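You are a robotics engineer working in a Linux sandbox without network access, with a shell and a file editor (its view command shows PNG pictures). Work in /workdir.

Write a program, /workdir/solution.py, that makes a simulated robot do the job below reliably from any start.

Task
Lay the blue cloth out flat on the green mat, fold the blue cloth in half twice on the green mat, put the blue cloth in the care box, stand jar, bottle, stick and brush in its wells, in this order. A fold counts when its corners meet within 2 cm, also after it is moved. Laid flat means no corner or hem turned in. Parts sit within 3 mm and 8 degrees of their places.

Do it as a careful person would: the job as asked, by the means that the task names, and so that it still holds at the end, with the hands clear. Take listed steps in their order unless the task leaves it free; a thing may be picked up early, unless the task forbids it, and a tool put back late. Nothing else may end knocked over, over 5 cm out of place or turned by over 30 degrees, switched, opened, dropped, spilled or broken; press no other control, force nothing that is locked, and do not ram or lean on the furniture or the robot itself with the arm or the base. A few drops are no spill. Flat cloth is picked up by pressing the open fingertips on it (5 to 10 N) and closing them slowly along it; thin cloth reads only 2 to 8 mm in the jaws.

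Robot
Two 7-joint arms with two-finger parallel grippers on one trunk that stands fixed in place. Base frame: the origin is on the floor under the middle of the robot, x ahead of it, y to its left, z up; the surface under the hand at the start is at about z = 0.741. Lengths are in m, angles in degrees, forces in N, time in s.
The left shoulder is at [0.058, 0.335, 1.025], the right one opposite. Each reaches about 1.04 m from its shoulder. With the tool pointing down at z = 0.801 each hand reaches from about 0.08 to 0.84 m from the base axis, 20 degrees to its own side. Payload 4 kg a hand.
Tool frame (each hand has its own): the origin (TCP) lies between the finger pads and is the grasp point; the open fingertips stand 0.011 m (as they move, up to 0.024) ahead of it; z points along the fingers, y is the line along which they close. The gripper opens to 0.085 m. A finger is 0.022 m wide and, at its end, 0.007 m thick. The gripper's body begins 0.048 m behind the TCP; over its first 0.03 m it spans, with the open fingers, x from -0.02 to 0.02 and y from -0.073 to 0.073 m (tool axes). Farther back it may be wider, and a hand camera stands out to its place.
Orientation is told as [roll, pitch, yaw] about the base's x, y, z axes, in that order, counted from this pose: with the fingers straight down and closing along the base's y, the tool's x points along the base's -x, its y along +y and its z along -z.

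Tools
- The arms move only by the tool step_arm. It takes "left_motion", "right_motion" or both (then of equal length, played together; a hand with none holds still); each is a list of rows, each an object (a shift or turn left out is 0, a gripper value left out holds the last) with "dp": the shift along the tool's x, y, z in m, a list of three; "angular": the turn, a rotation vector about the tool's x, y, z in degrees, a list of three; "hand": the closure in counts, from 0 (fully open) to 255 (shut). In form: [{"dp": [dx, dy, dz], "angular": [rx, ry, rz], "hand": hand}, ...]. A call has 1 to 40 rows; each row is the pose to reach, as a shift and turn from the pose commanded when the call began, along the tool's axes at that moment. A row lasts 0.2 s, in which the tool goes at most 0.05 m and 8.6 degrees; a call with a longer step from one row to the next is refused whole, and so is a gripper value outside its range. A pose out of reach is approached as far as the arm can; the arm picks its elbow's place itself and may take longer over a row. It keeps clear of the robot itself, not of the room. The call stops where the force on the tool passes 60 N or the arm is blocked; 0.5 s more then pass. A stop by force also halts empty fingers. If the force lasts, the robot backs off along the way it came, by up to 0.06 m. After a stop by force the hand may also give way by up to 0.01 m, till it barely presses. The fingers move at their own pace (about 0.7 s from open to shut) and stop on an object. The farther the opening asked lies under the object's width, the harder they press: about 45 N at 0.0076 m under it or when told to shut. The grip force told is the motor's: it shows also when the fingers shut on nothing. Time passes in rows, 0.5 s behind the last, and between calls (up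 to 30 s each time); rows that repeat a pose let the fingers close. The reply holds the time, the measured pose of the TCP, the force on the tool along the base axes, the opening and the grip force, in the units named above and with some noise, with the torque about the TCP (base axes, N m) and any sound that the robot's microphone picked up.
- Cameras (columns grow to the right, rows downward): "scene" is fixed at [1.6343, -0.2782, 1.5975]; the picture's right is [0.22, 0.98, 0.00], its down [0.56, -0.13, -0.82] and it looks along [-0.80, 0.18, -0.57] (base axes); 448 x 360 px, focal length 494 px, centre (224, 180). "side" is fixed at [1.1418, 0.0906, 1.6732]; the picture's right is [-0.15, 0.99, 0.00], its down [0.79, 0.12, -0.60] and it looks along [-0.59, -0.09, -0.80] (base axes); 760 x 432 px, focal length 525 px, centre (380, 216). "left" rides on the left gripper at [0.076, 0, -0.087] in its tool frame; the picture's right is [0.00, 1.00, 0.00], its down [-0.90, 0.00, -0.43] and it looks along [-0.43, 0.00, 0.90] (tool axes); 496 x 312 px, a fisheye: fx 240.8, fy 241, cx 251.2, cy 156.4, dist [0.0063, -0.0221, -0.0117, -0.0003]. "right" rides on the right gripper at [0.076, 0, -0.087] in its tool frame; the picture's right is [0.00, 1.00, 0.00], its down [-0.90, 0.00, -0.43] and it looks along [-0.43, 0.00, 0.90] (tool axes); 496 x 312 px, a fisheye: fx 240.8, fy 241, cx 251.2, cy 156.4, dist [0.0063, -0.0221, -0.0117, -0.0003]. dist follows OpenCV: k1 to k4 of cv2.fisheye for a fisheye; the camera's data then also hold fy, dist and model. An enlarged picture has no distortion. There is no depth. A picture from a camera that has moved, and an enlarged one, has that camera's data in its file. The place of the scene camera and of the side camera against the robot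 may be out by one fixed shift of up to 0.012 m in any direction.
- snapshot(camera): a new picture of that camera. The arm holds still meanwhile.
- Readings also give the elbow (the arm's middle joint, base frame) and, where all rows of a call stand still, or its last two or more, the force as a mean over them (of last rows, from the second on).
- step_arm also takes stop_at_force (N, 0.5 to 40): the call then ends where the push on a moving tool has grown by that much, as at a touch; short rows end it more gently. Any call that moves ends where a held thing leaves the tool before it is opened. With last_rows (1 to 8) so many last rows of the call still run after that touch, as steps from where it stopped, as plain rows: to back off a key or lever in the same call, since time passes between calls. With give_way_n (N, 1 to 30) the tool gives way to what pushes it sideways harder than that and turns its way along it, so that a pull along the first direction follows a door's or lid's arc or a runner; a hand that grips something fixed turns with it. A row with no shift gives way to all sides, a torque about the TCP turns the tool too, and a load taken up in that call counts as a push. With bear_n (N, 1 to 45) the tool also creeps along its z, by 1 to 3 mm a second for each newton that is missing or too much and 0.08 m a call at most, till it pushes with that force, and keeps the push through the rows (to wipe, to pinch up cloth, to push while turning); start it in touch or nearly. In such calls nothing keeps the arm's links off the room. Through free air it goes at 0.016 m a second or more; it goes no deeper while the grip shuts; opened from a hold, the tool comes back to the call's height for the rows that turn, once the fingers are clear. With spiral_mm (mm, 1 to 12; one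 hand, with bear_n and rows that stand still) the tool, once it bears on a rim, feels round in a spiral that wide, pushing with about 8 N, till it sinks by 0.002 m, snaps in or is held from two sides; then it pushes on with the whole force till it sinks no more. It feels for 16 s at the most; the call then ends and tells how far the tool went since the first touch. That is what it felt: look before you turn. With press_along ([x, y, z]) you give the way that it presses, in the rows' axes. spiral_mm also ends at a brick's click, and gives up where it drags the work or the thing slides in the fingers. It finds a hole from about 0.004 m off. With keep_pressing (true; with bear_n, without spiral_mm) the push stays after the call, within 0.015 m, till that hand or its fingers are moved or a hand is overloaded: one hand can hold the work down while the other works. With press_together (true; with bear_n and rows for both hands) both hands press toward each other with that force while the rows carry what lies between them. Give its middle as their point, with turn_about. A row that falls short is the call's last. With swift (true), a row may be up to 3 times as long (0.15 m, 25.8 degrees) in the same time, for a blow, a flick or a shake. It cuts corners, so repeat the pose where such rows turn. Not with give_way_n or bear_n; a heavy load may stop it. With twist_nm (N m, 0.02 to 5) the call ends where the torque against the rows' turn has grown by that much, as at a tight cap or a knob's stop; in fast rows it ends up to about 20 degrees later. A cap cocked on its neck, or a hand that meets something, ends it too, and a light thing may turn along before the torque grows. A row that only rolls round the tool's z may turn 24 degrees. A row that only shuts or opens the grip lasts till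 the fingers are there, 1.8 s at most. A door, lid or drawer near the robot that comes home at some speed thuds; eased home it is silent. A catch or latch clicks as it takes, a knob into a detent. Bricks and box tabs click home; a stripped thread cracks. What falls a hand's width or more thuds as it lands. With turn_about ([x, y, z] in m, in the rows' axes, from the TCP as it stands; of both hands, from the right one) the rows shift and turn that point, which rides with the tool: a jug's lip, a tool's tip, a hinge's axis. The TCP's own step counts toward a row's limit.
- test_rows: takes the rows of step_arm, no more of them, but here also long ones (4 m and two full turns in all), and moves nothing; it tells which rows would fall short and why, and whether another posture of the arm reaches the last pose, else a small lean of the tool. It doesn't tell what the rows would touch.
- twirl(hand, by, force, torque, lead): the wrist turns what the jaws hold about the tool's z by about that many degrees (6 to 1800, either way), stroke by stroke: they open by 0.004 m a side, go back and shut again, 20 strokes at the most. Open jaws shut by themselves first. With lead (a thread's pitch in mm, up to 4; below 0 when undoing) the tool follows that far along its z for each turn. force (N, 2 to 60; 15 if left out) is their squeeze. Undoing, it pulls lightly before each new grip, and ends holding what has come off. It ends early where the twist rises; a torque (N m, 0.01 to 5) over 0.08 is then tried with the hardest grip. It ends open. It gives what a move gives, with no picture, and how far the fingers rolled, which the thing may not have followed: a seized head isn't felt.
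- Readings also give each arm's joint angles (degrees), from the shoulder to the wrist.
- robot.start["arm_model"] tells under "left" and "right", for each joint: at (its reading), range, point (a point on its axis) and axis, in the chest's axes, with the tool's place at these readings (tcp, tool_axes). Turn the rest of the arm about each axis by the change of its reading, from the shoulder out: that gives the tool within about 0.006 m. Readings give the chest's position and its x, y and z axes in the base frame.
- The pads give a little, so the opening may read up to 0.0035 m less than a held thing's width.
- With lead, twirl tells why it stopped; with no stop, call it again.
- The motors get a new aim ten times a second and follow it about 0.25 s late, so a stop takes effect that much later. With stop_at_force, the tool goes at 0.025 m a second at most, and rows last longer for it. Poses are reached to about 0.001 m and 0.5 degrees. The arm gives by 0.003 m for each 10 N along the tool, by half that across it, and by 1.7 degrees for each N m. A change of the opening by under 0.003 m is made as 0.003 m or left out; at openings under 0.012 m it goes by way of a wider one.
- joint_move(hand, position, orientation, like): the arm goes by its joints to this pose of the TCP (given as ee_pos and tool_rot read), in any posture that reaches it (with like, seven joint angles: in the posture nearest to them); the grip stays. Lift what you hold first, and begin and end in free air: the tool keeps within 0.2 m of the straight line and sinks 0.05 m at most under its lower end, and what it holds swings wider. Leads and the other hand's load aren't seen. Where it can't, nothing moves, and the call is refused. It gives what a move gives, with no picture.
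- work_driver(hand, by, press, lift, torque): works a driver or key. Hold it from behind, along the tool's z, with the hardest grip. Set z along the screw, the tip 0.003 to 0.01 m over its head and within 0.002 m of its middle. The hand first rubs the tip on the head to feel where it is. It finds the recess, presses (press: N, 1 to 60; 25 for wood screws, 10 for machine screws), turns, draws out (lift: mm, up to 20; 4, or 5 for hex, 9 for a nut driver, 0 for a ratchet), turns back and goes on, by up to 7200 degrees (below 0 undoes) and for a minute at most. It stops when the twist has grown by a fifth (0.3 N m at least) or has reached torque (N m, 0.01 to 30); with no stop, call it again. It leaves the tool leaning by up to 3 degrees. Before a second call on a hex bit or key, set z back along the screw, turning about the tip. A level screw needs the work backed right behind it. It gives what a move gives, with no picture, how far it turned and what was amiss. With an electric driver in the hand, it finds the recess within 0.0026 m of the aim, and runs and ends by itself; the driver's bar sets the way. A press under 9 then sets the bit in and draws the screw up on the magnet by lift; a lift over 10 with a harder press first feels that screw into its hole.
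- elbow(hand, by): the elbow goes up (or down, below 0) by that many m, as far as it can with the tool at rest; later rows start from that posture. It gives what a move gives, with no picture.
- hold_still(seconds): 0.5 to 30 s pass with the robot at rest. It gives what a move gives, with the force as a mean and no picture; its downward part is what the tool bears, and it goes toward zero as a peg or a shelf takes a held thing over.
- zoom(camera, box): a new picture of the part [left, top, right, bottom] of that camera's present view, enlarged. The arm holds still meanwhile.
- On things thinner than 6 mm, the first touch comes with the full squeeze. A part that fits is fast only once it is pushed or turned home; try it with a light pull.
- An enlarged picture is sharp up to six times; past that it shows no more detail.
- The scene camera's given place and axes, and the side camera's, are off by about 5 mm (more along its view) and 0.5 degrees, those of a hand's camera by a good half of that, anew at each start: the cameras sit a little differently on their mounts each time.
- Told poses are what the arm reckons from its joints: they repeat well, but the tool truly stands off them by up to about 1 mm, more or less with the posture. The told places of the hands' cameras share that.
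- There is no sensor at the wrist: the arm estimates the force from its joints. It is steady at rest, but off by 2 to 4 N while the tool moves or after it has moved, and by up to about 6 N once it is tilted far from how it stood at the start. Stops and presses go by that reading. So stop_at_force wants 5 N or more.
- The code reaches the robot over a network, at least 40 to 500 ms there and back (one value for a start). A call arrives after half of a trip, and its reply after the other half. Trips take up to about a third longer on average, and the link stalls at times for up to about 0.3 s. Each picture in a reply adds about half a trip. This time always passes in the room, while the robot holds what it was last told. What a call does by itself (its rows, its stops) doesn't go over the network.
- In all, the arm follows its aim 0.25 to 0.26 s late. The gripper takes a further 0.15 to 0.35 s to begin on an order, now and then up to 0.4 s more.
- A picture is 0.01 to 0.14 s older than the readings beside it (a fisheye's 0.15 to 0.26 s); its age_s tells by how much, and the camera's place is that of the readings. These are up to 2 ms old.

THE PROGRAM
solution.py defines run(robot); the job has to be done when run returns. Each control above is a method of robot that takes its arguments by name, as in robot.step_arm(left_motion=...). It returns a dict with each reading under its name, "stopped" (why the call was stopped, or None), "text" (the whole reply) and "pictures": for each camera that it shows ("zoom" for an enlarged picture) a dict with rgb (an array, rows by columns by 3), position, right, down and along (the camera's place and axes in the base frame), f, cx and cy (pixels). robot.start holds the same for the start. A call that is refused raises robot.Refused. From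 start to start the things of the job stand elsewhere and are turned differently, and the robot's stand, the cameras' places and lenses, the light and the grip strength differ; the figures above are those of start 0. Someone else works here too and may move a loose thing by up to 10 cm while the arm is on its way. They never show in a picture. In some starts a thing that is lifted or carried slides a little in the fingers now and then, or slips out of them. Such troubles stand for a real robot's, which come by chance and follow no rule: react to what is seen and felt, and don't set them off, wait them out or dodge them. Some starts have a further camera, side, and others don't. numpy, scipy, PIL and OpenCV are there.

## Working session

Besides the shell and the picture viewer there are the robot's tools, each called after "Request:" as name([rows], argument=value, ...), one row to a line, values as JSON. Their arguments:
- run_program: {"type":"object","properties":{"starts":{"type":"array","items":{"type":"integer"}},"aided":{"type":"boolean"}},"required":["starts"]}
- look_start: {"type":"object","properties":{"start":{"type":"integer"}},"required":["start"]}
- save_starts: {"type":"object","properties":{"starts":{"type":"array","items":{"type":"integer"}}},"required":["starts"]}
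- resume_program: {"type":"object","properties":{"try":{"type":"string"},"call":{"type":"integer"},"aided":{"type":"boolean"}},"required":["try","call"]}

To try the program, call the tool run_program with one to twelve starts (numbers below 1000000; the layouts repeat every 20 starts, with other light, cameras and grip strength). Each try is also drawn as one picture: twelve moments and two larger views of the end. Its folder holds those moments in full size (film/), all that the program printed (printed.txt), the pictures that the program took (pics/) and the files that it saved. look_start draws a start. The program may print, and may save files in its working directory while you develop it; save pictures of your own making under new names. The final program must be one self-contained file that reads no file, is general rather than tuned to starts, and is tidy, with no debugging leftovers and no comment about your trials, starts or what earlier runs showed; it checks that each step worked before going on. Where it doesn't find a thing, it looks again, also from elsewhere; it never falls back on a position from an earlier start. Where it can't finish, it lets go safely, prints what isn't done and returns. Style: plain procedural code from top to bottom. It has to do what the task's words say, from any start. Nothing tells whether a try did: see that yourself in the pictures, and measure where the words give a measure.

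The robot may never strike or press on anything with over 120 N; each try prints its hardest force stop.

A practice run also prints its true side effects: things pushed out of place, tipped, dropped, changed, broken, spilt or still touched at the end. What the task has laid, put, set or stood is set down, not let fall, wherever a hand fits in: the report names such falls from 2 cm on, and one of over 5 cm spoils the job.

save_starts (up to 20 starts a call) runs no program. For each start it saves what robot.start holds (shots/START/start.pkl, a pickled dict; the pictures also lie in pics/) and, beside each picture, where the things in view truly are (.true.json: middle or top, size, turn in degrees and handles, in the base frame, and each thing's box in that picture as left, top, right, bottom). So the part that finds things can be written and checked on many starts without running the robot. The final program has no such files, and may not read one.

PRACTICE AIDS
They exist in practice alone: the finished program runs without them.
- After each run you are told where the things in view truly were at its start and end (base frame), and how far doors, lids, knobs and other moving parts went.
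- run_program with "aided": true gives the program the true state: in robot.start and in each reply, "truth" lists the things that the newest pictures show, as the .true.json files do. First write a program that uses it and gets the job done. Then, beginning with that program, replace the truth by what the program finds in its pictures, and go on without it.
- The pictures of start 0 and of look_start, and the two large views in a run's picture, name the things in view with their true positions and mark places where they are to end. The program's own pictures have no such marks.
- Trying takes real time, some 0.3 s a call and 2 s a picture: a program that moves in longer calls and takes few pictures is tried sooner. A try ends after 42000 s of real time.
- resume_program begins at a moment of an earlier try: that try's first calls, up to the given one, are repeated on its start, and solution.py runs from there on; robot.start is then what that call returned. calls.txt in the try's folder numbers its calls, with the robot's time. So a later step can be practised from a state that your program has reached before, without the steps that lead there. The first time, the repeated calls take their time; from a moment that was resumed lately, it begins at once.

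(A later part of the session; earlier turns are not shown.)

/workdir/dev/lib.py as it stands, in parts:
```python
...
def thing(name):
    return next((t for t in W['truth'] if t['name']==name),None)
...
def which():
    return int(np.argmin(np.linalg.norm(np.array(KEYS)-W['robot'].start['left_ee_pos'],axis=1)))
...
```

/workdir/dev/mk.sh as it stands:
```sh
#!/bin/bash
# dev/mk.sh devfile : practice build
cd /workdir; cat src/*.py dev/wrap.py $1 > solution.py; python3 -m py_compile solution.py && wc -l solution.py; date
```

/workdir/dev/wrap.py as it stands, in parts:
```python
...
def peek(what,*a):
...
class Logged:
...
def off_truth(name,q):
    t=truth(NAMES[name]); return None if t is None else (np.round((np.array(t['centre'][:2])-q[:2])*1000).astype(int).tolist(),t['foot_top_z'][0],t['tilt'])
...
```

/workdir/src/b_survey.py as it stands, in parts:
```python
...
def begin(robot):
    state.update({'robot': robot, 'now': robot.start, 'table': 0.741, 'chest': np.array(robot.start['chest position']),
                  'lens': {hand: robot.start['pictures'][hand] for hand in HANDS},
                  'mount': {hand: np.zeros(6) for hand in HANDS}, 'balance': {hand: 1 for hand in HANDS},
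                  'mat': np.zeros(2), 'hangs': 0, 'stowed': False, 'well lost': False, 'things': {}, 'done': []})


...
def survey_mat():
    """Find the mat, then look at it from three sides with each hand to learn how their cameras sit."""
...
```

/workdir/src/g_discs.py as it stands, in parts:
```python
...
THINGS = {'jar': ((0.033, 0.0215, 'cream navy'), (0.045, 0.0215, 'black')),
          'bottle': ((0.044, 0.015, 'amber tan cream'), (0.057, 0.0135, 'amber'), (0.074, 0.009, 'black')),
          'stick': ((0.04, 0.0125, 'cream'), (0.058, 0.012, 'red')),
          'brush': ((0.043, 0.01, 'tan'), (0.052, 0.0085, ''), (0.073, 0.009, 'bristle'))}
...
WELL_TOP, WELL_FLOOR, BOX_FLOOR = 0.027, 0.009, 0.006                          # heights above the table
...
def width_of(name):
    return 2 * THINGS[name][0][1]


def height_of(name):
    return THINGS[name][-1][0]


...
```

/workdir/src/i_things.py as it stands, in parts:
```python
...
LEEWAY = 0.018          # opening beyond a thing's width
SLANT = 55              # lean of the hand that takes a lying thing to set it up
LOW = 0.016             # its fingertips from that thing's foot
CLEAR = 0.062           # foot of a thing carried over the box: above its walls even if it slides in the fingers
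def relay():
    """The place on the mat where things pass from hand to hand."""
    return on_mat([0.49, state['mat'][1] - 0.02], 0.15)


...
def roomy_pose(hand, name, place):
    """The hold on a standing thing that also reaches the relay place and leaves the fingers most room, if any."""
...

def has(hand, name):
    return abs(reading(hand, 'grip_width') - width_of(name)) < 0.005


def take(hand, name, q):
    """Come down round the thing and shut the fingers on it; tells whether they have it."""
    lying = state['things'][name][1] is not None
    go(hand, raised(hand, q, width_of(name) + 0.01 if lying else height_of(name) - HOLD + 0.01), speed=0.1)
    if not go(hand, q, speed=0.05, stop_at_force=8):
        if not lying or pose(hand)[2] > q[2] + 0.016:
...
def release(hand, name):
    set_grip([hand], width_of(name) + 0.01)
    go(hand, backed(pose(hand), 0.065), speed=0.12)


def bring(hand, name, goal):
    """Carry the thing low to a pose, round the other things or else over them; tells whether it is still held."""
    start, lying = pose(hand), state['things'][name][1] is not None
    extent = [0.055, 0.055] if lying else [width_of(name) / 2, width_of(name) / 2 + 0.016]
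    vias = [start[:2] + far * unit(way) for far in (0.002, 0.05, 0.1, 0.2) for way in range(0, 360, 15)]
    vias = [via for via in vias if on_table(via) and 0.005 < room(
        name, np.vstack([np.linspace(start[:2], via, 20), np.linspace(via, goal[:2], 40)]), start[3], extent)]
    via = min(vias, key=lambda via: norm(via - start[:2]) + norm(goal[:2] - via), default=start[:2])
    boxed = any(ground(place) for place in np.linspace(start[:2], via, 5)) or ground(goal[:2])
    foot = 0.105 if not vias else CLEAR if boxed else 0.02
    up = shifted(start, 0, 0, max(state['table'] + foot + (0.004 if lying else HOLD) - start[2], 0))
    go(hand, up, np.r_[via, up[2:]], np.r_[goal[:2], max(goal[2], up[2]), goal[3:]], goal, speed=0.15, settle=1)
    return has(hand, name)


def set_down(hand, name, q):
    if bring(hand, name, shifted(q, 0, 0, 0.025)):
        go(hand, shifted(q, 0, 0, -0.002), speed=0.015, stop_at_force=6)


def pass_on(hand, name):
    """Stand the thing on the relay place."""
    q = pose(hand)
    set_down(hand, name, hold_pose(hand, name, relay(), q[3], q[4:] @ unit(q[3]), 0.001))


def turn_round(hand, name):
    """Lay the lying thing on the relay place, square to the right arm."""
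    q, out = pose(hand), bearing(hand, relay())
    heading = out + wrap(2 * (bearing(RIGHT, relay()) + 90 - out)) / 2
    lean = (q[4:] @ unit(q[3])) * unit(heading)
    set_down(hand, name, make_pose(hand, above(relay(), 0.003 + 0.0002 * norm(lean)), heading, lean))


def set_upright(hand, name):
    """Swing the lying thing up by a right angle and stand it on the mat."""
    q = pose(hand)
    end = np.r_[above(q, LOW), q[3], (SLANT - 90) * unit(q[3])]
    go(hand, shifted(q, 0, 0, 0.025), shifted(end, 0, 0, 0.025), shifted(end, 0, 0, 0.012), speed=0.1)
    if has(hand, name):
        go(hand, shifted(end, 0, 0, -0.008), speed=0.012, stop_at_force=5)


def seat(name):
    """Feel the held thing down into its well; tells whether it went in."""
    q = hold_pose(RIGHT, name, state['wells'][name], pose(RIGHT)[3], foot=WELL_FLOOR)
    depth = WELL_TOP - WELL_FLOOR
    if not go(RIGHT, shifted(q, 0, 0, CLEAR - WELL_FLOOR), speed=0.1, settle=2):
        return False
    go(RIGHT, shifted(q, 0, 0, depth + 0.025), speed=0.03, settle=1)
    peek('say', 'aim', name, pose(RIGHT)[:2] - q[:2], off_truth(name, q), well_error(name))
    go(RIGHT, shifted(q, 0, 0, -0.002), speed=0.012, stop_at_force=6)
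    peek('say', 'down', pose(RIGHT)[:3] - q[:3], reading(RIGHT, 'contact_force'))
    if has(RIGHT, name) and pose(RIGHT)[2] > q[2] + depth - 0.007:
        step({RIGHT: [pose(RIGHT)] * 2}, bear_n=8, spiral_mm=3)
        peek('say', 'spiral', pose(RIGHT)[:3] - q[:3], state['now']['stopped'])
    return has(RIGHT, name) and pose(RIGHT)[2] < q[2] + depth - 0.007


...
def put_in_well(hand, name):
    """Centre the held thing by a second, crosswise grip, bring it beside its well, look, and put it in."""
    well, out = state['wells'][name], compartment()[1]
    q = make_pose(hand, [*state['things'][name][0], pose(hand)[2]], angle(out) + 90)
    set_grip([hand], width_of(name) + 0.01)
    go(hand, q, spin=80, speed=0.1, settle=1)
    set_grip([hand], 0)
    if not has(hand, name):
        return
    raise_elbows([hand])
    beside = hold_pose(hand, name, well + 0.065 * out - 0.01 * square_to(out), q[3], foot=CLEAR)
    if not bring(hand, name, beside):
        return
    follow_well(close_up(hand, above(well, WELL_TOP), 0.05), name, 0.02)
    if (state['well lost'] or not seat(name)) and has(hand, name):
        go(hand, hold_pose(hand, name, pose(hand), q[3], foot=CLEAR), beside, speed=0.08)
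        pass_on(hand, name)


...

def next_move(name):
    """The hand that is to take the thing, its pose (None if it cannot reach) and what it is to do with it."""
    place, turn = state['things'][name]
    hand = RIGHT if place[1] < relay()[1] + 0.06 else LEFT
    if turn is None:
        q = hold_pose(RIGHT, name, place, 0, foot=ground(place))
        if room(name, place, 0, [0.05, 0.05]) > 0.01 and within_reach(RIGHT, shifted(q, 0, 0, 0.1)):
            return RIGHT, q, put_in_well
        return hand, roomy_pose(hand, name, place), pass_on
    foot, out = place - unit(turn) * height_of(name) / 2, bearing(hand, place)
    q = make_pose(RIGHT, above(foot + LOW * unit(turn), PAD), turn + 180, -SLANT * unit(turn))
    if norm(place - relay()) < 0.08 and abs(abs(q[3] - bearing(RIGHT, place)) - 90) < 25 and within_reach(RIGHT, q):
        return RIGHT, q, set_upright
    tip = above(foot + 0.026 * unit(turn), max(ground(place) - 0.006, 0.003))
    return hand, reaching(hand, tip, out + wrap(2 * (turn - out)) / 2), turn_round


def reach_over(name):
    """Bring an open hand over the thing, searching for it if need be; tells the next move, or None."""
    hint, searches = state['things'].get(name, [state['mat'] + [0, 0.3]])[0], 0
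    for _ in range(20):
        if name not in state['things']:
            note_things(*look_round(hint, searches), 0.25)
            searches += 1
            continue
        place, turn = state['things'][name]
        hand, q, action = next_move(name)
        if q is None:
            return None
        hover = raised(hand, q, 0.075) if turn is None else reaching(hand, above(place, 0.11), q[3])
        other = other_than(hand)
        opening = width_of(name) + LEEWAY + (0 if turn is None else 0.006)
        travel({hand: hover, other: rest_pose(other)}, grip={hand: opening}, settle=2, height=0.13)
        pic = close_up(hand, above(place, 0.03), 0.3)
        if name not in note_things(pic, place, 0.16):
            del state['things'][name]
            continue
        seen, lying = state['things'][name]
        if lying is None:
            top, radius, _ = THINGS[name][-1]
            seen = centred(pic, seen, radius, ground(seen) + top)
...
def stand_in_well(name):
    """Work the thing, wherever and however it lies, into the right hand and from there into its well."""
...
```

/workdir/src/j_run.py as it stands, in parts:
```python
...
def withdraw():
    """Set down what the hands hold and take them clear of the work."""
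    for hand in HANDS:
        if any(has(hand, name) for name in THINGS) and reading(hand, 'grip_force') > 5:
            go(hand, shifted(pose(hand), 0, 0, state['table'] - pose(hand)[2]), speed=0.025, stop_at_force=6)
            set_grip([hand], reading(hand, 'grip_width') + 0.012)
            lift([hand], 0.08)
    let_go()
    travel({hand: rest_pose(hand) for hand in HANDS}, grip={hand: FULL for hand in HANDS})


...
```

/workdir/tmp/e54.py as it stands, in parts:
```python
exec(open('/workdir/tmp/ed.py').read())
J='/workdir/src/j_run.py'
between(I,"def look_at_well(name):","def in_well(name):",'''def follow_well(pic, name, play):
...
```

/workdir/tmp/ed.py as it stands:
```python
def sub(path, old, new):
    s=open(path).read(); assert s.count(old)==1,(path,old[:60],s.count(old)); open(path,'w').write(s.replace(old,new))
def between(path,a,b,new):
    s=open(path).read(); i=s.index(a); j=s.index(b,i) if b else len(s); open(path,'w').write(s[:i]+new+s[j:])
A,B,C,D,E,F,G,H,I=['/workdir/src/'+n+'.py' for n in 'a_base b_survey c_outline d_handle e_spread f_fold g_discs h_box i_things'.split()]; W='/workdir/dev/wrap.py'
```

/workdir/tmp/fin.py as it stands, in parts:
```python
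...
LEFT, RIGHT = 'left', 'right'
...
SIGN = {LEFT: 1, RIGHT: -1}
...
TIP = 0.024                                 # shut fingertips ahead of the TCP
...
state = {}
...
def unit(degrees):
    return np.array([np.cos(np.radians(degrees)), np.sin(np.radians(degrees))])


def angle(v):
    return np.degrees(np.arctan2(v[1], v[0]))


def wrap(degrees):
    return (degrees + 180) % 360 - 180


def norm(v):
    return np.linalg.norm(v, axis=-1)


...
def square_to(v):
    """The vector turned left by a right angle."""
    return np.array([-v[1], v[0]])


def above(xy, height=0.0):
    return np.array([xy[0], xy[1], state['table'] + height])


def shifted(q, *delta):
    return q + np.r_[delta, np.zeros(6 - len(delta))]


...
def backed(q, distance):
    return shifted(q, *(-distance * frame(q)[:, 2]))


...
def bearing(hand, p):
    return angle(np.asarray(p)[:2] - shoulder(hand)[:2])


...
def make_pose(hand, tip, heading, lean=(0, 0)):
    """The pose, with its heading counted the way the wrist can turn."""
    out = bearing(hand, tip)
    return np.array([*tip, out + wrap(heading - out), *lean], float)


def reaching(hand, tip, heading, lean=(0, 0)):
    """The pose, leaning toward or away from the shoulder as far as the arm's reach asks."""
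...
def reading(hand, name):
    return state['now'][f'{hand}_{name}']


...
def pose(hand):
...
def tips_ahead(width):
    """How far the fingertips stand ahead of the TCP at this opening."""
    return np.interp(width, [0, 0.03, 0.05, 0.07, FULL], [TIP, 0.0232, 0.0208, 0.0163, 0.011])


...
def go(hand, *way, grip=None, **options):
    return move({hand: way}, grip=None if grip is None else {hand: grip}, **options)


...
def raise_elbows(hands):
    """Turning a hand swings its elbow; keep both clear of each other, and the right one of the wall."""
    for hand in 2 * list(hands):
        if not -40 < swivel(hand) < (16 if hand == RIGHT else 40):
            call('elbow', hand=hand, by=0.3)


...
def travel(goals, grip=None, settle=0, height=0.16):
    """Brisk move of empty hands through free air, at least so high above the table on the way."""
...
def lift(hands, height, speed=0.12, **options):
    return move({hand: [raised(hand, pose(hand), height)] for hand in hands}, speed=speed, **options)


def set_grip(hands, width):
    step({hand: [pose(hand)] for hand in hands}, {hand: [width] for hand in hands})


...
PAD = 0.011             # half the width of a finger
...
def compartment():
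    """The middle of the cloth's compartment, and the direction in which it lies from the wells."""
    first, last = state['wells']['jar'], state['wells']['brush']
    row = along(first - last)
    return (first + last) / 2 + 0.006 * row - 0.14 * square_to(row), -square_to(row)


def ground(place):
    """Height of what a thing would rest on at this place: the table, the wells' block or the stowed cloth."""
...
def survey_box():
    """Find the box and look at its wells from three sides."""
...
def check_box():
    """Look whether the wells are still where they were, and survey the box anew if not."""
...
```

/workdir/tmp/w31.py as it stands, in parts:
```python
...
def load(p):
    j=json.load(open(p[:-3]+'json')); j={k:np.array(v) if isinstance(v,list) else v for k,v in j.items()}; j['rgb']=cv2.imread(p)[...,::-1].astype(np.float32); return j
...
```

```bash
cd /workdir; ls -d tries/* runs/* 2>/dev/null | tail -5; ls; python3 - <<'E'
import json,glob
f=sorted(glob.glob('shots/*/pics/*side*.true.json'))[0]; print(f)
d=json.load(open(f))
for t in (d if isinstance(d,list) else d.get('things',d)): print(t)
E
```

```text
runs/051_start167
runs/051_start168
runs/051_start169
runs/051_start170
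runs/051_start171
__pycache__
dev
pics
runs
shots
solution.py
src
start0
tmp
shots/0/pics/000_side.true.json
{'name': 'blue cloth', 'centre': [0.78, 0.292, 0.759], 'corners': [[0.925, 0.266, 0.754], [0.91, 0.366, 0.741], [0.654, 0.3, 0.767], [0.661, 0.288, 0.741]], 'top_z': 0.802, 'own_corners': [[0.661, 0.288, 0.741], [0.763, 0.268, 0.741], [0.91, 0.366, 0.741], [0.758, 0.218, 0.741]], 'lies_open': 0.27, 'box': [472, 309, 553, 432]}
{'name': 'green mat', 'top': [0.61, 0.0, 0.741], 'size': [0.42, 0.42], 'yaw': -90.0}
{'name': 'care box', 'top': [0.615, -0.345, 0.746], 'size': [0.2, 0.201], 'yaw': -90.0}
{'name': 'polish jar', 'centre': [0.505, 0.228, 0.764], 'size': [0.044, 0.044, 0.046], 'yaw': 25.0, 'tilt': 2, 'foot_top_z': [0.74, 0.787], 'box': [477, 226, 501, 255]}
{'name': 'dip bottle', 'centre': [0.521, 0.35, 0.777], 'size': [0.03, 0.03, 0.074], 'yaw': 100.0, 'tilt': 0, 'foot_top_z': [0.74, 0.814], 'box': [538, 237, 559, 266]}
{'name': 'rouge stick', 'centre': [0.405, 0.465, 0.769], 'size': [0.025, 0.025, 0.058], 'yaw': -119.0, 'tilt': 0, 'foot_top_z': [0.74, 0.798], 'box': [591, 202, 611, 227]}
{'name': 'dusting brush', 'centre': [0.518, 0.285, 0.777], 'size': [0.02, 0.02, 0.074], 'yaw': -69.0, 'tilt': 0, 'foot_top_z': [0.74, 0.814], 'box': [509, 232, 526, 259]}
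{'name': 'walnut care box', 'centre': [0.58, -0.345, 0.755], 'size': [0.214, 0.286, 0.03], 'yaw': -90.0, 'tilt': 0, 'foot_top_z': [0.74, 0.77], 'box': [134, 179, 281, 310]}
```

```bash
cd /workdir; cp -r src tmp/src_v051; python3 - <<'E'
exec(open('/workdir/tmp/ed.py').read()); J='/workdir/src/j_run.py'
sub(I,'''def has(hand, name):
    return abs(reading(hand, 'grip_width') - width_of(name)) < 0.005
''','''def has(hand, name):
    """Whether the shut fingers hold the thing by its body or by its two ends."""
    return min(abs(reading(hand, 'grip_width') - span) for span in (width_of(name), height_of(name))) < 0.005


def laden(hand):
    """Whether the shut fingers hold any part of a thing."""
    return reading(hand, 'grip_width') > 0.012 and reading(hand, 'grip_force') > 5
''')
sub(I,'''    set_grip([hand], width_of(name) + 0.01)
    go(hand, backed(pose(hand), 0.065), speed=0.12)''','''    set_grip([hand], max(width_of(name) + 0.01, reading(hand, 'grip_width') + 0.01 * laden(hand)))
    go(hand, backed(pose(hand), 0.065), speed=0.12)''')
sub(I,'''goal, speed=0.15, settle=1)
    return has(hand, name)''','''goal, speed=0.15, settle=1)
    return laden(hand)''')
sub(I,'''    if bring(hand, name, shifted(q, 0, 0, 0.025)):
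        go(hand, shifted(q, 0, 0, -0.002), speed=0.015, stop_at_force=6)''','''    if bring(hand, name, shifted(q, 0, 0, 0.04)):
        go(hand, shifted(q, 0, 0, -0.002), speed=0.015, stop_at_force=6)''')
sub(I,'''    set_down(hand, name, make_pose(hand, above(relay(), 0.003 + 0.0002 * norm(lean)), heading, lean))''',
'''    q = make_pose(hand, above(relay(), 0.003 + 0.0002 * norm(lean)), heading, lean)
    set_down(hand, name, backed(q, tips_ahead(reading(hand, 'grip_width')) - TIP))''')
sub(I,'''    if has(hand, name):
        go(hand, shifted(end, 0, 0, -0.008)''','''    if laden(hand):
        go(hand, shifted(end, 0, 0, -0.008)''')
sub(I,'''    if not go(RIGHT, shifted(q, 0, 0, CLEAR - WELL_FLOOR), speed=0.1, settle=2):
        return False''','''    if not (has(RIGHT, name) and go(RIGHT, shifted(q, 0, 0, CLEAR - WELL_FLOOR), speed=0.1, settle=2)):
        return False''')
sub(I,"    if (state['well lost'] or not seat(name)) and has(hand, name):","    if (state['well lost'] or not seat(name)) and laden(hand):")
sub(I,'''def next_move(name):
    """The hand that is to take the thing, its pose (None if it cannot reach) and what it is to do with it."""''','''def off_walls(tip, heading, span):
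    """How far the fingers keep from the box's walls when they are open round a thing of this span."""
    middle, out = compartment()
    corners = tip + np.array([side * 0.011 * unit(heading) + finger * (span / 2 + gap) * unit(heading + 90)
                              for side in (-1, 1) for finger in (-1, 1) for gap in (0.005, 0.012, 0.019)])
    ahead, aside = np.array([out, square_to(out)]) @ (corners - middle).T
    return np.max([0.1 - np.maximum(abs(ahead), abs(aside)), abs(aside) - 0.107, abs(ahead + 0.036) - 0.143], 0).min()


def lying_grip(hand, name):
    """Pose and span of a grip on the lying thing: across its body or, where a wall is in the way, by its ends."""
    place, turn = state['things'][name]
    body = place + (0.026 - height_of(name) / 2) * unit(turn)
    grips = [(centre + slide * unit(heading), heading, span)
             for centre, heading, span in ((body, turn, width_of(name)), (place, turn + 90, height_of(name)))
             for slide in (0, -0.007, 0.007)]
    tip, heading, span = max(grips, key=lambda grip: min(off_walls(*grip), 0.003) * (ground(place) < WELL_TOP))
    out = bearing(hand, place) - 20 * SIGN[hand]
    q = reaching(hand, above(tip, max(ground(place) - 0.004, 0.003)), out + wrap(2 * (heading - out)) / 2)
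    return backed(q, tips_ahead(span) - TIP), span


def next_move(name):
    """The hand that is to take the thing, its pose (None if it cannot reach), the grip's span and what comes then."""''')
sub(I,'''            return RIGHT, q, put_in_well
        return hand, roomy_pose(hand, name, place), pass_on
    foot, out = place - unit(turn) * height_of(name) / 2, bearing(hand, place)
''','''            return RIGHT, q, width_of(name), put_in_well
        return hand, roomy_pose(hand, name, place), width_of(name), pass_on
    foot = place - unit(turn) * height_of(name) / 2
''')
sub(I,'''        return RIGHT, q, set_upright
    tip = above(foot + 0.026 * unit(turn), max(ground(place) - 0.006, 0.003))
    return hand, reaching(hand, tip, out + wrap(2 * (turn - out)) / 2), turn_round
''','''        return RIGHT, q, width_of(name), set_upright
    return hand, *lying_grip(hand, name), turn_round
''')
sub(I,"        hand, q, action = next_move(name)\n","        hand, q, span, action = next_move(name)\n")
sub(I,"        opening = width_of(name) + LEEWAY + (0 if turn is None else 0.006)\n","        opening = span + LEEWAY + (0 if turn is None else 0.006)\n")
sub(J,"        if any(has(hand, name) for name in THINGS) and reading(hand, 'grip_force') > 5:","        if laden(hand):")
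E
grep -n "grip_force" -r src; python3 - <<'E'
import pickle,glob,re
# how the grip force reads when open/holding
import os
for f in sorted(glob.glob('/workdir/runs/051_start16[0-3]/log.pkl'))[:2]:
    L=pickle.load(open(f,'rb')); print(f,type(L),len(L)); print(L[0] if isinstance(L,list) else list(L)[:10])
E
sed -n 1,80p dev/wrap.py
```

```text
src/d_handle.py:121:    peek('say', 'pinch', *[(hand[0], reading(hand, 'grip_width'), reading(hand, 'grip_force')) for hand in poses])
src/i_things.py:62:    return reading(hand, 'grip_width') > 0.012 and reading(hand, 'grip_force') > 5
/workdir/runs/051_start160/log.pkl <class 'list'> 42
('job/survey_mat', {'position': array([0.5301, 0.0953, 1.1317]), 'right': array([-1.0e+00,  6.0e-04, -1.4e-03]), 'down': array([-1.000e-04,  9.025e-01,  4.308e-01]), 'along': array([ 0.0015,  0.4308, -0.9025]), 'f': 240.8, 'cx': 251.2, 'cy': 156.4, 'fy': 241.0, 'dist': array([ 0.0063, -0.0221, -0.0117, -0.0003]), 'model': 'fisheye', 'age_s': 0.202, 'rgb': array([137,  80,  78, ...,  66,  96, 130], shape=(248729,), dtype=uint8), 'cam': 'left', 'n': 3, 'time': 5.0, 'tcp': array([0.5302, 0.1722, 1.0449]), 'axes': array([[ 0.00174533, -0.99999848,  0.        ],
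       [-0.99999848, -0.00174533,  0.        ],
       [ 0.        ,  0.        , -1.        ]]), 'mount': array([0., 0., 0., 0., 0., 0.]), 'width': 0.0851, 'state': {'table': 0.741, 'chest': array([-0.0000e+00,  1.0000e-04,  1.0247e+00]), 'mount': {'left': array([0., 0., 0., 0., 0., 0.]), 'right': array([0., 0., 0., 0., 0., 0.])}, 'balance': {'left': 1, 'right': 1}, 'mat': array([0.59000003, 0.002     ]), 'hangs': 0, 'stowed': False, 'well lost': False, 'things': {}, 'done': []}}, [{'name': 'blue cloth', 'centre': [0.78, 0.292, 0.759], 'corners': [[0.925, 0.266, 0.754], [0.91, 0.366, 0.741], [0.654, 0.3, 0.767], [0.661, 0.288, 0.741]], 'top_z': 0.802, 'own_corners': [[0.661, 0.288, 0.741], [0.763, 0.268, 0.741], [0.91, 0.366, 0.741], [0.758, 0.218, 0.741]], 'lies_open': 0.27}, {'name': 'green mat', 'top': [0.61, 0.0, 0.741], 'size': [0.42, 0.42], 'yaw': -90.0}, {'name': 'care box', 'top': [0.615, -0.345, 0.746], 'size': [0.2, 0.201], 'yaw': -90.0}, {'name': 'polish jar', 'centre': [0.505, 0.228, 0.764], 'size': [0.044, 0.044, 0.046], 'yaw': 25.0, 'tilt': 2, 'foot_top_z': [0.74, 0.787]}, {'name': 'dip bottle', 'centre': [0.521, 0.35, 0.777], 'size': [0.03, 0.03, 0.074], 'yaw': 100.0, 'tilt': 0, 'foot_top_z': [0.74, 0.814]}, {'name': 'rouge stick', 'centre': [0.405, 0.465, 0.769], 'size': [0.025, 0.025, 0.058], 'yaw': -119.0, 'tilt': 0, 'foot_top_z': [0.74, 0.798]}, {'name': 'dusting brush', 'centre': [0.518, 0.285, 0.777], 'size': [0.02, 0.02, 0.074], 'yaw': -69.0, 'tilt': 0, 'foot_top_z': [0.74, 0.814]}, {'name': 'walnut care box', 'centre': [0.58, -0.345, 0.755], 'size': [0.214, 0.286, 0.03], 'yaw': -90.0, 'tilt': 0, 'foot_top_z': [0.74, 0.77]}])
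/workdir/runs/051_start161/log.pkl <class 'list'> 36
('job/survey_mat', {'position': array([0.5562, 0.1334, 1.1322]), 'right': array([-1.    ,  0.0022,  0.0015]), 'down': array([0.0027, 0.9032, 0.4293]), 'along': array([-4.000e-04,  4.293e-01, -9.032e-01]), 'f': 240.8, 'cx': 251.2, 'cy': 156.4, 'fy': 241.0, 'dist': array([ 0.0063, -0.0221, -0.0117, -0.0003]), 'model': 'fisheye', 'age_s': 0.19, 'rgb': array([137,  80,  78, ...,  66,  96, 130], shape=(218869,), dtype=uint8), 'cam': 'left', 'n': 2, 'time': 5.1, 'tcp': array([0.5558, 0.2102, 1.0451]), 'axes': array([[-0.00174533, -0.99999695, -0.00174837],
       [-0.99999695,  0.00174837, -0.00174228],
       [ 0.00174533,  0.00174533, -0.99999695]]), 'mount': array([0., 0., 0., 0., 0., 0.]), 'width': 0.0851, 'state': {'table': 0.741, 'chest': array([-2.0000e-04, -3.0000e-04,  1.0249e+00]), 'mount': {'left': array([0., 0., 0., 0., 0., 0.]), 'right': array([0., 0., 0., 0., 0., 0.])}, 'balance': {'left': 1, 'right': 1}, 'mat': array([0.61599994, 0.03999999]), 'hangs': 0, 'stowed': False, 'well lost': False, 'things': {}, 'done': []}}, [{'name': 'blue cloth', 'centre': [0.753, 0.34, 0.758], 'corners': [[0.868, 0.266, 0.773], [0.877, 0.406, 0.741], [0.632, 0.372, 0.766], [0.637, 0.357, 0.741]], 'top_z': 0.797, 'own_corners': [[0.637, 0.357, 0.741], [0.737, 0.341, 0.741], [0.877, 0.406, 0.741], [0.726, 0.272, 0.741]], 'lies_open': 0.26}, {'name': 'green mat', 'top': [0.61, 0.05, 0.741], 'size': [0.42, 0.42], 'yaw': -90.0}, {'name': 'care box', 'top': [0.615, -0.295, 0.746], 'size': [0.2, 0.201], 'yaw': -90.0}, {'name': 'polish jar', 'centre': [0.519, 0.359, 0.763], 'size': [0.044, 0.044, 0.046], 'yaw': 53.0, 'tilt': 0, 'foot_top_z': [0.74, 0.785]}, {'name': 'dip bottle', 'centre': [0.66, 0.492, 0.777], 'size': [0.03, 0.03, 0.074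], 'yaw': -113.0, 'tilt': 0, 'foot_top_z': [0.74, 0.814]}, {'name': 'rouge stick', 'centre': [0.456, 0.497, 0.769], 'size': [0.025, 0.025, 0.058], 'yaw': 116.0, 'tilt': 0, 'foot_top_z': [0.74, 0.798]}, {'name': 'dusting brush', 'centre': [0.512, 0.42, 0.777], 'size': [0.02, 0.02, 0.074], 'yaw': 12.0, 'tilt': 0, 'foot_top_z': [0.74, 0.814]}, {'name': 'walnut care box', 'centre': [0.58, -0.295, 0.755], 'size': [0.214, 0.286, 0.03], 'yaw': -90.0, 'tilt': 0, 'foot_top_z': [0.74, 0.77]}])

# ---- practice only
import pickle, sys
LOG=[]; DEV={}
def peek(what,*a):
    if isinstance(what,dict):
        extra={k:v for k,v in what.items() if 'reach' in k or 'sound' in k}
        if (what['stopped'] or extra) and 'as much as was asked' not in str(what['stopped']): print('  !',what['time'],DEV['who'],str(what['stopped'])[:70],str(list(extra.values()))[:130] if extra else '')
    elif what=='say': open('notes.txt','a').write(' '.join(str(np.round(x,4).tolist() if isinstance(x,(np.ndarray,float)) else x) for x in (state['now']['time'],*a))+'\n')
    elif what=='cloth':
        C=quadrangle(a[0]); mm=lambda v:np.round(v*1000).astype(int).tolist(); peek('say','cloth',cloth_truth(),'sides',mm(norm(np.roll(C,-1,0)-C)),'gaps',mm(missing(a[0])),'slack',mm(threads(a[0])[0].max()))
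    elif what=='tag': DEV['tag']=a[0]
    elif what=='heel': DEV['tag']=what; close_up(RIGHT,a[0],a[1])
    elif what=='data': LOG.append((a[0],a[1],DEV.get('truth'))); pickle.dump(LOG,open('log.pkl','wb'))
    else:
        P=np.array(a[0],float); rad=a[1] if len(a)>1 else 0.2; cam=a[2] if len(a)>2 else 'scene'
        pic=DEV['pics'].get(cam)
        if not DEV.get('truth'): return
        if cam=='scene' and project(pic,P)[1]>350 and 'side' in DEV['pics']: cam='side'; pic=DEV['pics'][cam]
        if pic is None: return
        DEV['tag']=what
        if cam in HANDS: call('zoom',camera=cam,box=[180,130,320,270]); return
        uv=project(pic,P); r=pic['f']*rad/np.linalg.norm(P-pic['position']); H,Wd=pic['rgb'].shape[:2]
        try: call('zoom',camera=cam,box=[int(max(0,uv[0]-r)),int(max(0,uv[1]-r)),int(min(Wd,uv[0]+r)),int(min(H,uv[1]+r))])
        except Exception as e: pass
def truth(name): return next((t for t in DEV.get('truth') or [] if t['name']==name),None)
def cloth_truth():
    c=truth('blue cloth')
    if c is None: return None
    C=np.array(c['own_corners']); return (c['lies_open'],np.round(np.linalg.norm(C[:,None]-C[None],axis=2)[np.triu_indices(4,1)]*1000).astype(int).tolist())
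class Logged:
    def __init__(s,r):
        s.r=r; s.start=r.start; s.Refused=r.Refused; DEV['truth']=r.start.get('truth'); DEV['pics']=dict(r.start.get('pictures',{})); DEV['n']=0
    def __getattr__(s,name):
        def f(**kw):
            fr=sys._getframe(1); names=[]
            while fr and len(names)<8: names.append(fr.f_code.co_name); fr=fr.f_back
            names=[n for n in names if not n.startswith('<') and n not in('call','step','move','go','travel','snapshot','close_up','peek')]
            DEV['who']='/'.join(names[:2][::-1]); r=getattr(s.r,name)(**kw); DEV['n']+=1
            if 'truth' in r: DEV['truth']=r['truth']
            if 'right_elbow' in r:
                open('steps.txt','a').write(f"{DEV['n']} {r['time']} {name} {DEV['who']} L{r['left_ee_pos']} {r['left_grip_width']} R{r['right_ee_pos']} {r['right_grip_width']} e{r['right_elbow'][1]} j{[round(x) for x in r['left_joint angles'][:3]+r['right_joint angles'][:3]]} {str(r['stopped'])[:50]} {(truth('blue cloth') or {}).get('own_corners')}\n")
                if state['mat'].any(): DEV['wall']=min(DEV.get('wall',(9,)),(round(float(r['right_elbow'][1]-state['mat'][1]+0.56),3),r['time']))
            if name in('zoom','snapshot'):
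                cam=kw['camera']; p=dict(r['pictures']['zoom' if name=='zoom' else cam]); p['rgb']=cv2.imencode('.png',p['rgb'])[1]; p['cam']=cam; p['n']=DEV['n']; p['time']=state['now']['time']
                if cam in HANDS: p['tcp'],p['axes']=tool(cam); p['mount']=state['mount'][cam]; p['width']=reading(cam,'grip_width')
                p['state']=pickle.loads(pickle.dumps({k:v for k,v in state.items() if k not in('robot','now','lens')}))
                LOG.append((DEV.pop('tag',DEV['who']),p,DEV['truth'])); pickle.dump(LOG,open('log.pkl','wb'))
            return r
        return f
KEYS=[[0.61, 0.0, 0.78, 0.292], [0.61, 0.05, 0.753, 0.34], [0.56, -0.1, 0.689, 0.198], [0.56, -0.05, 0.662, 0.196], [0.61, -0.1, 0.75, 0.194], [0.51, -0.1, 0.675, 0.167], [0.56, -0.1, 0.674, 0.183], [0.61, -0.05, 0.707, 0.236], [0.51, -0.15, 0.659, 0.123], [0.61, -0.15, 0.734, 0.141], [0.71, -0.1, 0.833, 0.165], [0.56, -0.05, 0.699, 0.183], [0.61, 0.0, 0.713, 0.323], [0.61, 0.0, 0.749, 0.252], [0.66, -0.1, 0.784, 0.129], [0.51, 0.0, 0.669, 0.289], [0.51, -0.05, 0.63, 0.254], [0.51, 0.0, 0.613, 0.265], [0.56, -0.1, 0.674, 0.253], [0.66, 0.0, 0.799, 0.238]]
def which():
    T={t['name']:t for t in state['robot'].start['truth']}
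    return int(np.argmin(np.linalg.norm(np.array(KEYS)-(T['green mat']['top'][:2]+T['blue cloth']['centre'][:2]),axis=1)))
NAMES={'jar':'polish jar','bottle':'dip bottle','stick':'rouge stick','brush':'dusting brush'}
def off_truth(name,q):
    t=truth(NAMES[name]); return None if t is None else (np.round((np.array(t['centre'][:2])-q[:2])*1000).astype(int).tolist(),t['foot_top_z'][0],t['tilt'])
def well_error(name):
    t=truth('care box')
    return None if t is None else np.round((state['wells'][name]-t['top'][:2]-[-0.14,dict(jar=.07,bottle=.0116,stick=-.0382,brush=-.0828)[name]])*1000,1).tolist()
def corner_truth(way):
    if truth('blue cloth') is None: return None
    C=np.array(truth('blue cloth')['own_corners'])[:,:2]*1000; return np.round((C-C.mean(0))@np.array([unit(way-90),unit(way)]).T).astype(int).tolist()
def hang_truth(hold):
    if truth('blue cloth') is None: return None
    C=np.array(truth('blue cloth')['own_corners'])-pose(RIGHT)[:3]; u=unit(hold['line'])
    return [[int(1000*v) for v in (c[:2]@u,c[2],c[:2]@square_to(u))] for c in C[[1,0,3,2]]]
```

```bash
cd /workdir; ls runs/051_start160 runs/050_start200; grep -h "pinch" runs/049_start15[0-1]/notes.txt | head -5; head -c 1500 runs/050_start200/calls.txt; cat dev/fake.py | head -60
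```

```text
runs/050_start200:
calls.txt
film
film.png
pics
printed.txt
solution.py

runs/051_start160:
calls.txt
film
film.png
log.pkl
notes.txt
pics
printed.txt
solution.py
steps.txt
57.7 pinch ('l', 0.002, 42.5) ('r', 0.0024, 8.1)
107.9 pinch ('l', 0.002, 43.0) ('r', 0.002, 42.8)
207.8 pinch ('l', 0.0024, 5.1) ('r', 0.002, 42.8)
293.1 pinch ('l', 0.002, 42.9) ('r', 0.0015, 43.0)
363.8 pinch ('l', 0.002, 43.0) ('r', 0.002, 13.0)
1 5.1 s step_arm
2 5.4 s snapshot
3 6.0 s snapshot
4 8.9 s step_arm
5 9.4 s snapshot
6 10.0 s snapshot
7 13.3 s step_arm
8 13.7 s snapshot
9 14.3 s snapshot
10 17.2 s elbow
11 20.1 s step_arm
12 22.2 s step_arm
13 22.6 s zoom
14 25.5 s step_arm
15 27.3 s elbow
16 29.6 s step_arm
17 30.1 s zoom
18 33.0 s step_arm
19 33.4 s zoom
20 36.4 s step_arm
21 36.8 s zoom
22 37.6 s snapshot
23 40.5 s step_arm
24 40.9 s zoom
25 42.5 s step_arm
26 44.7 s step_arm
27 46.5 s step_arm
28 48.0 s step_arm
29 55.7 s step_arm
30 57.0 s step_arm
31 58.6 s step_arm
32 60.4 s step_arm
33 63.8 s step_arm
34 64.2 s zoom
35 65.0 s snapshot
36 65.7 s snapshot
37 68.6 s step_arm
38 69.2 s zoom
39 70.9 s step_arm
40 73.2 s step_arm
41 74.7 s step_arm
42 76.2 s step_arm
43 83.9 s step_arm
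44 85.3 s step_arm
45 87.1 s step_arm
46 88.8 s step_arm
47 92.3 s step_arm
48 92.8 s zoom
49 96.5 s step_arm
50 99.2 s elbow
51 101.0 s step_arm
52 102.5 s step_arm
53 111.1 s step_arm
54 112.9 s step_arm
55 115.8 s step_arm
56 117.1 s step_arm
57 121.5 s step_arm
58 126.3 s step_arm
59 128.5 s step_arm
60 129.8 s step_arm
61 131.6 s step_arm
62 133.3 s step_arm
63 136.5 s step_arm
64 136.9 s zoom
65 140.5 s step_arm
66 142.2 s step_arm
67 143.8 s step_arm
68 147.0 s step_arm
69 148.8 s step_arm
70 152.3 s step_arm
71 152.6 s zoom
72 156.2 s step_arm
73 157.8 s step_arm
74 159.3 s step_arm
75 163.0 s step_arm
76 164.7 s step_arm
77 168.2 s step_arm
78 168.6 s zoom
79 172.1 s step_arm
80 173.6 s step_arm
81 175.2 s step_a# kinematic stand-in: python3 dev/fake.py [layout] ; runs solution.py against a drawn table
import sys,pickle,json,os,numpy as np,cv2
from scipy.spatial.transform import Rotation as Rot
sys.path.insert(0,'/workdir'); os.chdir('/workdir/tmp')
import solution as S
K=int(sys.argv[1]) if len(sys.argv)>1 else 0
st=pickle.load(open(f'/workdir/shots/{K}/start.pkl','rb')); T={t['name']:t for t in json.load(open(f'/workdir/shots/{K}/pics/000_scene.true.json'))['things']}
mat=np.array(T['green mat']['top'][:2]); D=np.diag([-1.,1,-1])
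def rect(c,a,b,deg=0):
    e=S.unit(deg); n=S.square_to(e); return np.array([c+e*a*i+n*b*j for i,j in((-1,-1),(1,-1),(1,1),(-1,1))])
class Fake:
    class Refused(Exception): pass
    def __init__(s):
        s.start=dict(st,truth=list(T.values())); s.t=0
        s.p={h:np.array(st[h+'_ee_pos']) for h in S.HANDS}; s.R={h:Rot.from_euler('xyz',st[h+'_tool_rot'],degrees=True).as_matrix()@D for h in S.HANDS}
        s.head={h:180*round((S.angle(s.p[h][:2]-[.058,.335*S.SIGN[h]])-S.SIGN[h]*(8+st[h+'_joint angles'][6]))/180) for h in S.HANDS}; s.w={h:0.085 for h in S.HANDS}; s.n=0; s.has={}; s.items={n:np.r_[T[v]['centre'][:2],0.741] for n,v in {'jar':'polish jar','bottle':'dip bottle','stick':'rouge stick','brush':'dusting brush'}.items()}
        c=np.array(T['blue cloth']['own_corners'])[:,:2]; s.poly=np.array([c[3],c[3]+[0.08,-0.03],c[3]+[0.16,-0.01],c[2],c[0]+[0.03,0.04],c[0],c[1]])
    def reply(s,stopped=None):
        r={'time':round(s.t,1),'stopped':stopped,'text':'','truth':list(T.values())}
        for h in S.HANDS:
            r[h+'_ee_pos']=s.p[h].tolist(); r[h+'_tool_rot']=Rot.from_matrix(s.R[h]@D).as_euler('xyz',degrees=True).tolist(); r[h+'_grip_width']=s.w[h]; r[h+'_grip_force']=30.; r[h+'_contact_force']=[0,0,0]; r[h+'_torque']=[0,0,0]; r[h+'_elbow']=((S.shoulder(h)+s.p[h]-0.31*s.R[h][:,2])/2+[0,0,0.3]).tolist() if 'chest' in S.state else [0,0,0]
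            r[h+'_joint angles']=[0]*6+[S.SIGN[h]*(S.bearing(h,s.p[h])-s.head[h])-8]
        return r
    def step_arm(s,**kw):
        s.n+=1; k=3 if kw.get('swift') else 1; ns=set(); who=[]; fr=sys._getframe(1)
        while fr: who.append(fr.f_code.co_name); fr=fr.f_back
        for h in S.HANDS:
            rows=kw.get(h+'_motion')
            if not rows: continue
            json.dumps(rows); ns.add(len(rows)); p0,R0=s.p[h],s.R[h]; warn=None
            for i,row in enumerate(rows):
                p=p0+R0@row.get('dp',[0,0,0]); R=R0@Rot.from_rotvec(row.get('angular',[0,0,0]),degrees=True).as_matrix()
                d=np.linalg.norm(p-s.p[h]); a=np.degrees(Rot.from_matrix(s.R[h].T@R).magnitude())
                if d>0.05*k or a>8.6*k: raise Fake.Refused(f'row {i} {d} {a} {who[:6]}')
                pp=s.p[h]; s.p[h],s.R[h]=p,R; z=R[:,2]; lean=S.along(z[:2])*np.degrees(np.arctan2(np.hypot(*z[:2]),-z[2]))
                s.head[h]+=S.wrap(S.angle(S.tilt(lean).T@R[:,0])-s.head[h]); w=np.linalg.norm(p-0.31*z-S.shoulder(h))
                if not 0.295<w<0.72: warn=f'stretch {w:.3f}'
                if abs(s.head[h]-S.bearing(h,p))>166: warn=f'heading {s.head[h]:.0f}'
                if s.has.get(h): s.items[s.has[h]]=s.items[s.has[h]]+p-pp
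                if 'hand' in row:
                    want=0.085*(1-row['hand']/255); lim=s.held(h,who); s.w[h]=max(want,lim); s.has[h]=s.near if want<lim else None
            if warn: print('  fake:',h,warn,[n for n in who[1:9] if n not in('f','call','step','move')])
        assert len(ns)==1 and max(ns)<=40; s.t+=0.2*max(ns)+0.6
        c=S.on_mat([0.58,0],0.02)
        if 'haul' in who and 'bear' in who: s.poly=S.on_mat([0.5,0],0.02)+np.array([[-0.15,-0.15],[0.17,-0.14],[0.15,0.17],[-0.1,0.15],[-0.13,0.05]])
        if 'spread_fingers' in who and 'lift' in who: s.poly=rect(c,0.158,0.158,2)
        if 'lay' in who or 'stow_cloth' in who:
            if 'fold_once' in who or 'undo_second_fold' in who: s.poly=rect(S.on_mat([0.5,-0.15],[0.115,0.04]),0.078,0.157,1)
            elif 'fold_twice' in who: s.poly=rect(S.on_mat([0.6,0],[0.045,0.04]),0.08,0.08,45)
            elif 'stow_cloth' in who: s.poly=rect(mat+[0.005,-0.345],0.08,0.08,0)
            else: s.poly=rect(c,0.158,0.158,2); s.poly[K%4]+=(c-s.poly[K%4])*np.array([0.18,0.02])
        return s.reply()
    def held(s,h,who):
        tip=s.p[h]+0.012*s.R[h][:,2]
        for n,I in s.items.items():
            if s.has.get(h)==n or (np.linalg.norm(tip[:2]-I[:2])<0.012 and I[2]<tip[2]<I[2]+0.06): s.near=n; return S.width_of(n)
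        s.near=None
        return 0.003 if tip[2]<0.78 or s.w[h]<0.004 else 0
    def elbow(s,hand,by): s.t+=1.5; return s.reply()
    def joint_move(s,hand,position,orientation,like): s.p[hand]=np.array(position); s.R[hand]=Rot.from_euler('xyz',orientation,degrees=True).as_matrix()@D; s.head[hand]=0; return s.reply()
```

```bash
cd /workdir; python3 - <<'E'
exec(open('/workdir/tmp/ed.py').read()); J='/workdir/src/j_run.py'
sub(I,"    return reading(hand, 'grip_width') > 0.012 and reading(hand, 'grip_force') > 5","    return reading(hand, 'grip_width') > 0.012")
sub(I,"    set_grip([hand], max(width_of(name) + 0.01, reading(hand, 'grip_width') + 0.01 * laden(hand)))","    set_grip([hand], (reading(hand, 'grip_width') if has(hand, name) else width_of(name)) + 0.01)")
sub(J,"        if laden(hand):","        if laden(hand) and reading(hand, 'grip_force') > 5:")
E
cat > dev/u18.py <<'E'
# items only; one thing is first laid in the compartment against a wall
BOX_FLOOR=0.002
_put=put_in_well; LAID=set()
def put_in_well_(hand,name):
    _put(hand,name)
_reach=reach_over
def lay_at_wall(name):
    k=which(); middle,out=compartment(); way=square_to(out)
    # take it standing from the relay place, swing it down, regrip across, carry it to the wall
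    for _ in range(4):
        hand,q,action=_reach(name)
        if hand==RIGHT and action==put_in_well and norm(q[:2]-relay())<0.03: break
        if take(hand,name,q): pass_on(hand,name)
        release(hand,name); state['things'][name]=backed(pose(hand),-0.065)[:2],None
    place=state['things'][name][0]; head=bearing(RIGHT,place)+90
    q=np.r_[above(place,LOW),head,(SLANT-90)*unit(head)]
    travel({RIGHT:backed(q,0.08)},{RIGHT:width_of(name)+0.02},settle=1); go(RIGHT,q,speed=0.05); set_grip([RIGHT],0)
    end=np.r_[above(q,PAD),head,SLANT*unit(head)]
    go(RIGHT,shifted(q,0,0,0.03),shifted(end,0,0,0.04),shifted(end,0,0,0.012),speed=0.1); go(RIGHT,end,speed=0.02,stop_at_force=5); release(RIGHT,name)
    state['things'][name]=place-0.02*unit(head),head+180
    global next_move
    _next=next_move
    next_move=lambda name:(RIGHT,*lying_grip(RIGHT,name),turn_round) if state['things'][name][1] is not None else _next(name)
    hand,q,action=_reach(name); next_move=_next
    if not take(hand,name,q): print('setup failed'); release(hand,name); return
    wall=unit(angle(out)+[0,90,-90,180][k%4]); turn=angle(wall)+90+[0,0,30,-45,60][k%5]
    d=abs(unit(turn)@wall)*height_of(name)/2+abs(unit(turn+90)@wall)*width_of(name)/2
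    goal=middle+wall*(0.1-d-0.016)+square_to(wall)*0.02; head=20+wrap(2*(turn-20))/2
    g=make_pose(RIGHT,above(goal,0.009),head)
    go(RIGHT,shifted(pose(RIGHT),0,0,0.07),shifted(g,0,0,0.07),speed=0.12); raise_elbows([RIGHT]); go(RIGHT,g,speed=0.04,stop_at_force=8)
    set_grip([RIGHT],width_of(name)+0.006); lift([RIGHT],0.08)
    p=make_pose(RIGHT,above(goal-wall*(d+0.022),0.011),20+wrap(2*(angle(wall)+90-20))/2)
    travel({RIGHT:shifted(p,0,0,0.06)},{RIGHT:0.0},height=0.06); go(RIGHT,p,speed=0.05); go(RIGHT,shifted(p,*(wall*0.028)),speed=0.008,settle=3); go(RIGHT,shifted(p,*(wall*0.02)),shifted(p,*(wall*0.02),0.08),speed=0.05)
    state['things'][name]=goal,None; peek('say','LAID',name,wall,turn,off_truth(name,goal))
_grip=lying_grip
def lying_grip(hand,name):
    q,span=_grip(hand,name); peek('say','lying grip',name,span,float(off_walls(q[:2],q[3],span)),q); return q,span
def job():
    survey_mat(); survey_box(); check_box()
    names=list(THINGS); last=names[(which()//4+which())%4]
    for name in names:
        if name==last:
            lay_at_wall(name); stand_in_well(name); break
        if name=='jar': stand_in_well(name)
def run(robot):
    begin(Logged(robot))
    try: job()
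    except Trouble as e: print(e)
    except Exception as e:
        import traceback; print('CRASH',state['now']['time'],traceback.format_exc()[-400:])
    withdraw(); print('done',state['done'])
E
bash dev/mk.sh dev/u12.py; timeout 500 python3 dev/fake.py 3 2>&1 | tail -12; bash dev/mk.sh dev/u18.py
```

```text
2019 solution.py
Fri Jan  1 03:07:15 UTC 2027
Stopped: the bottle could not be stood in its well. Not in the box: bottle.
done ['jar', 'stick', 'brush'] wall (0.199, 309.7)
calls 270 time 471
2064 solution.py
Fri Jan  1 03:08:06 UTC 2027
```

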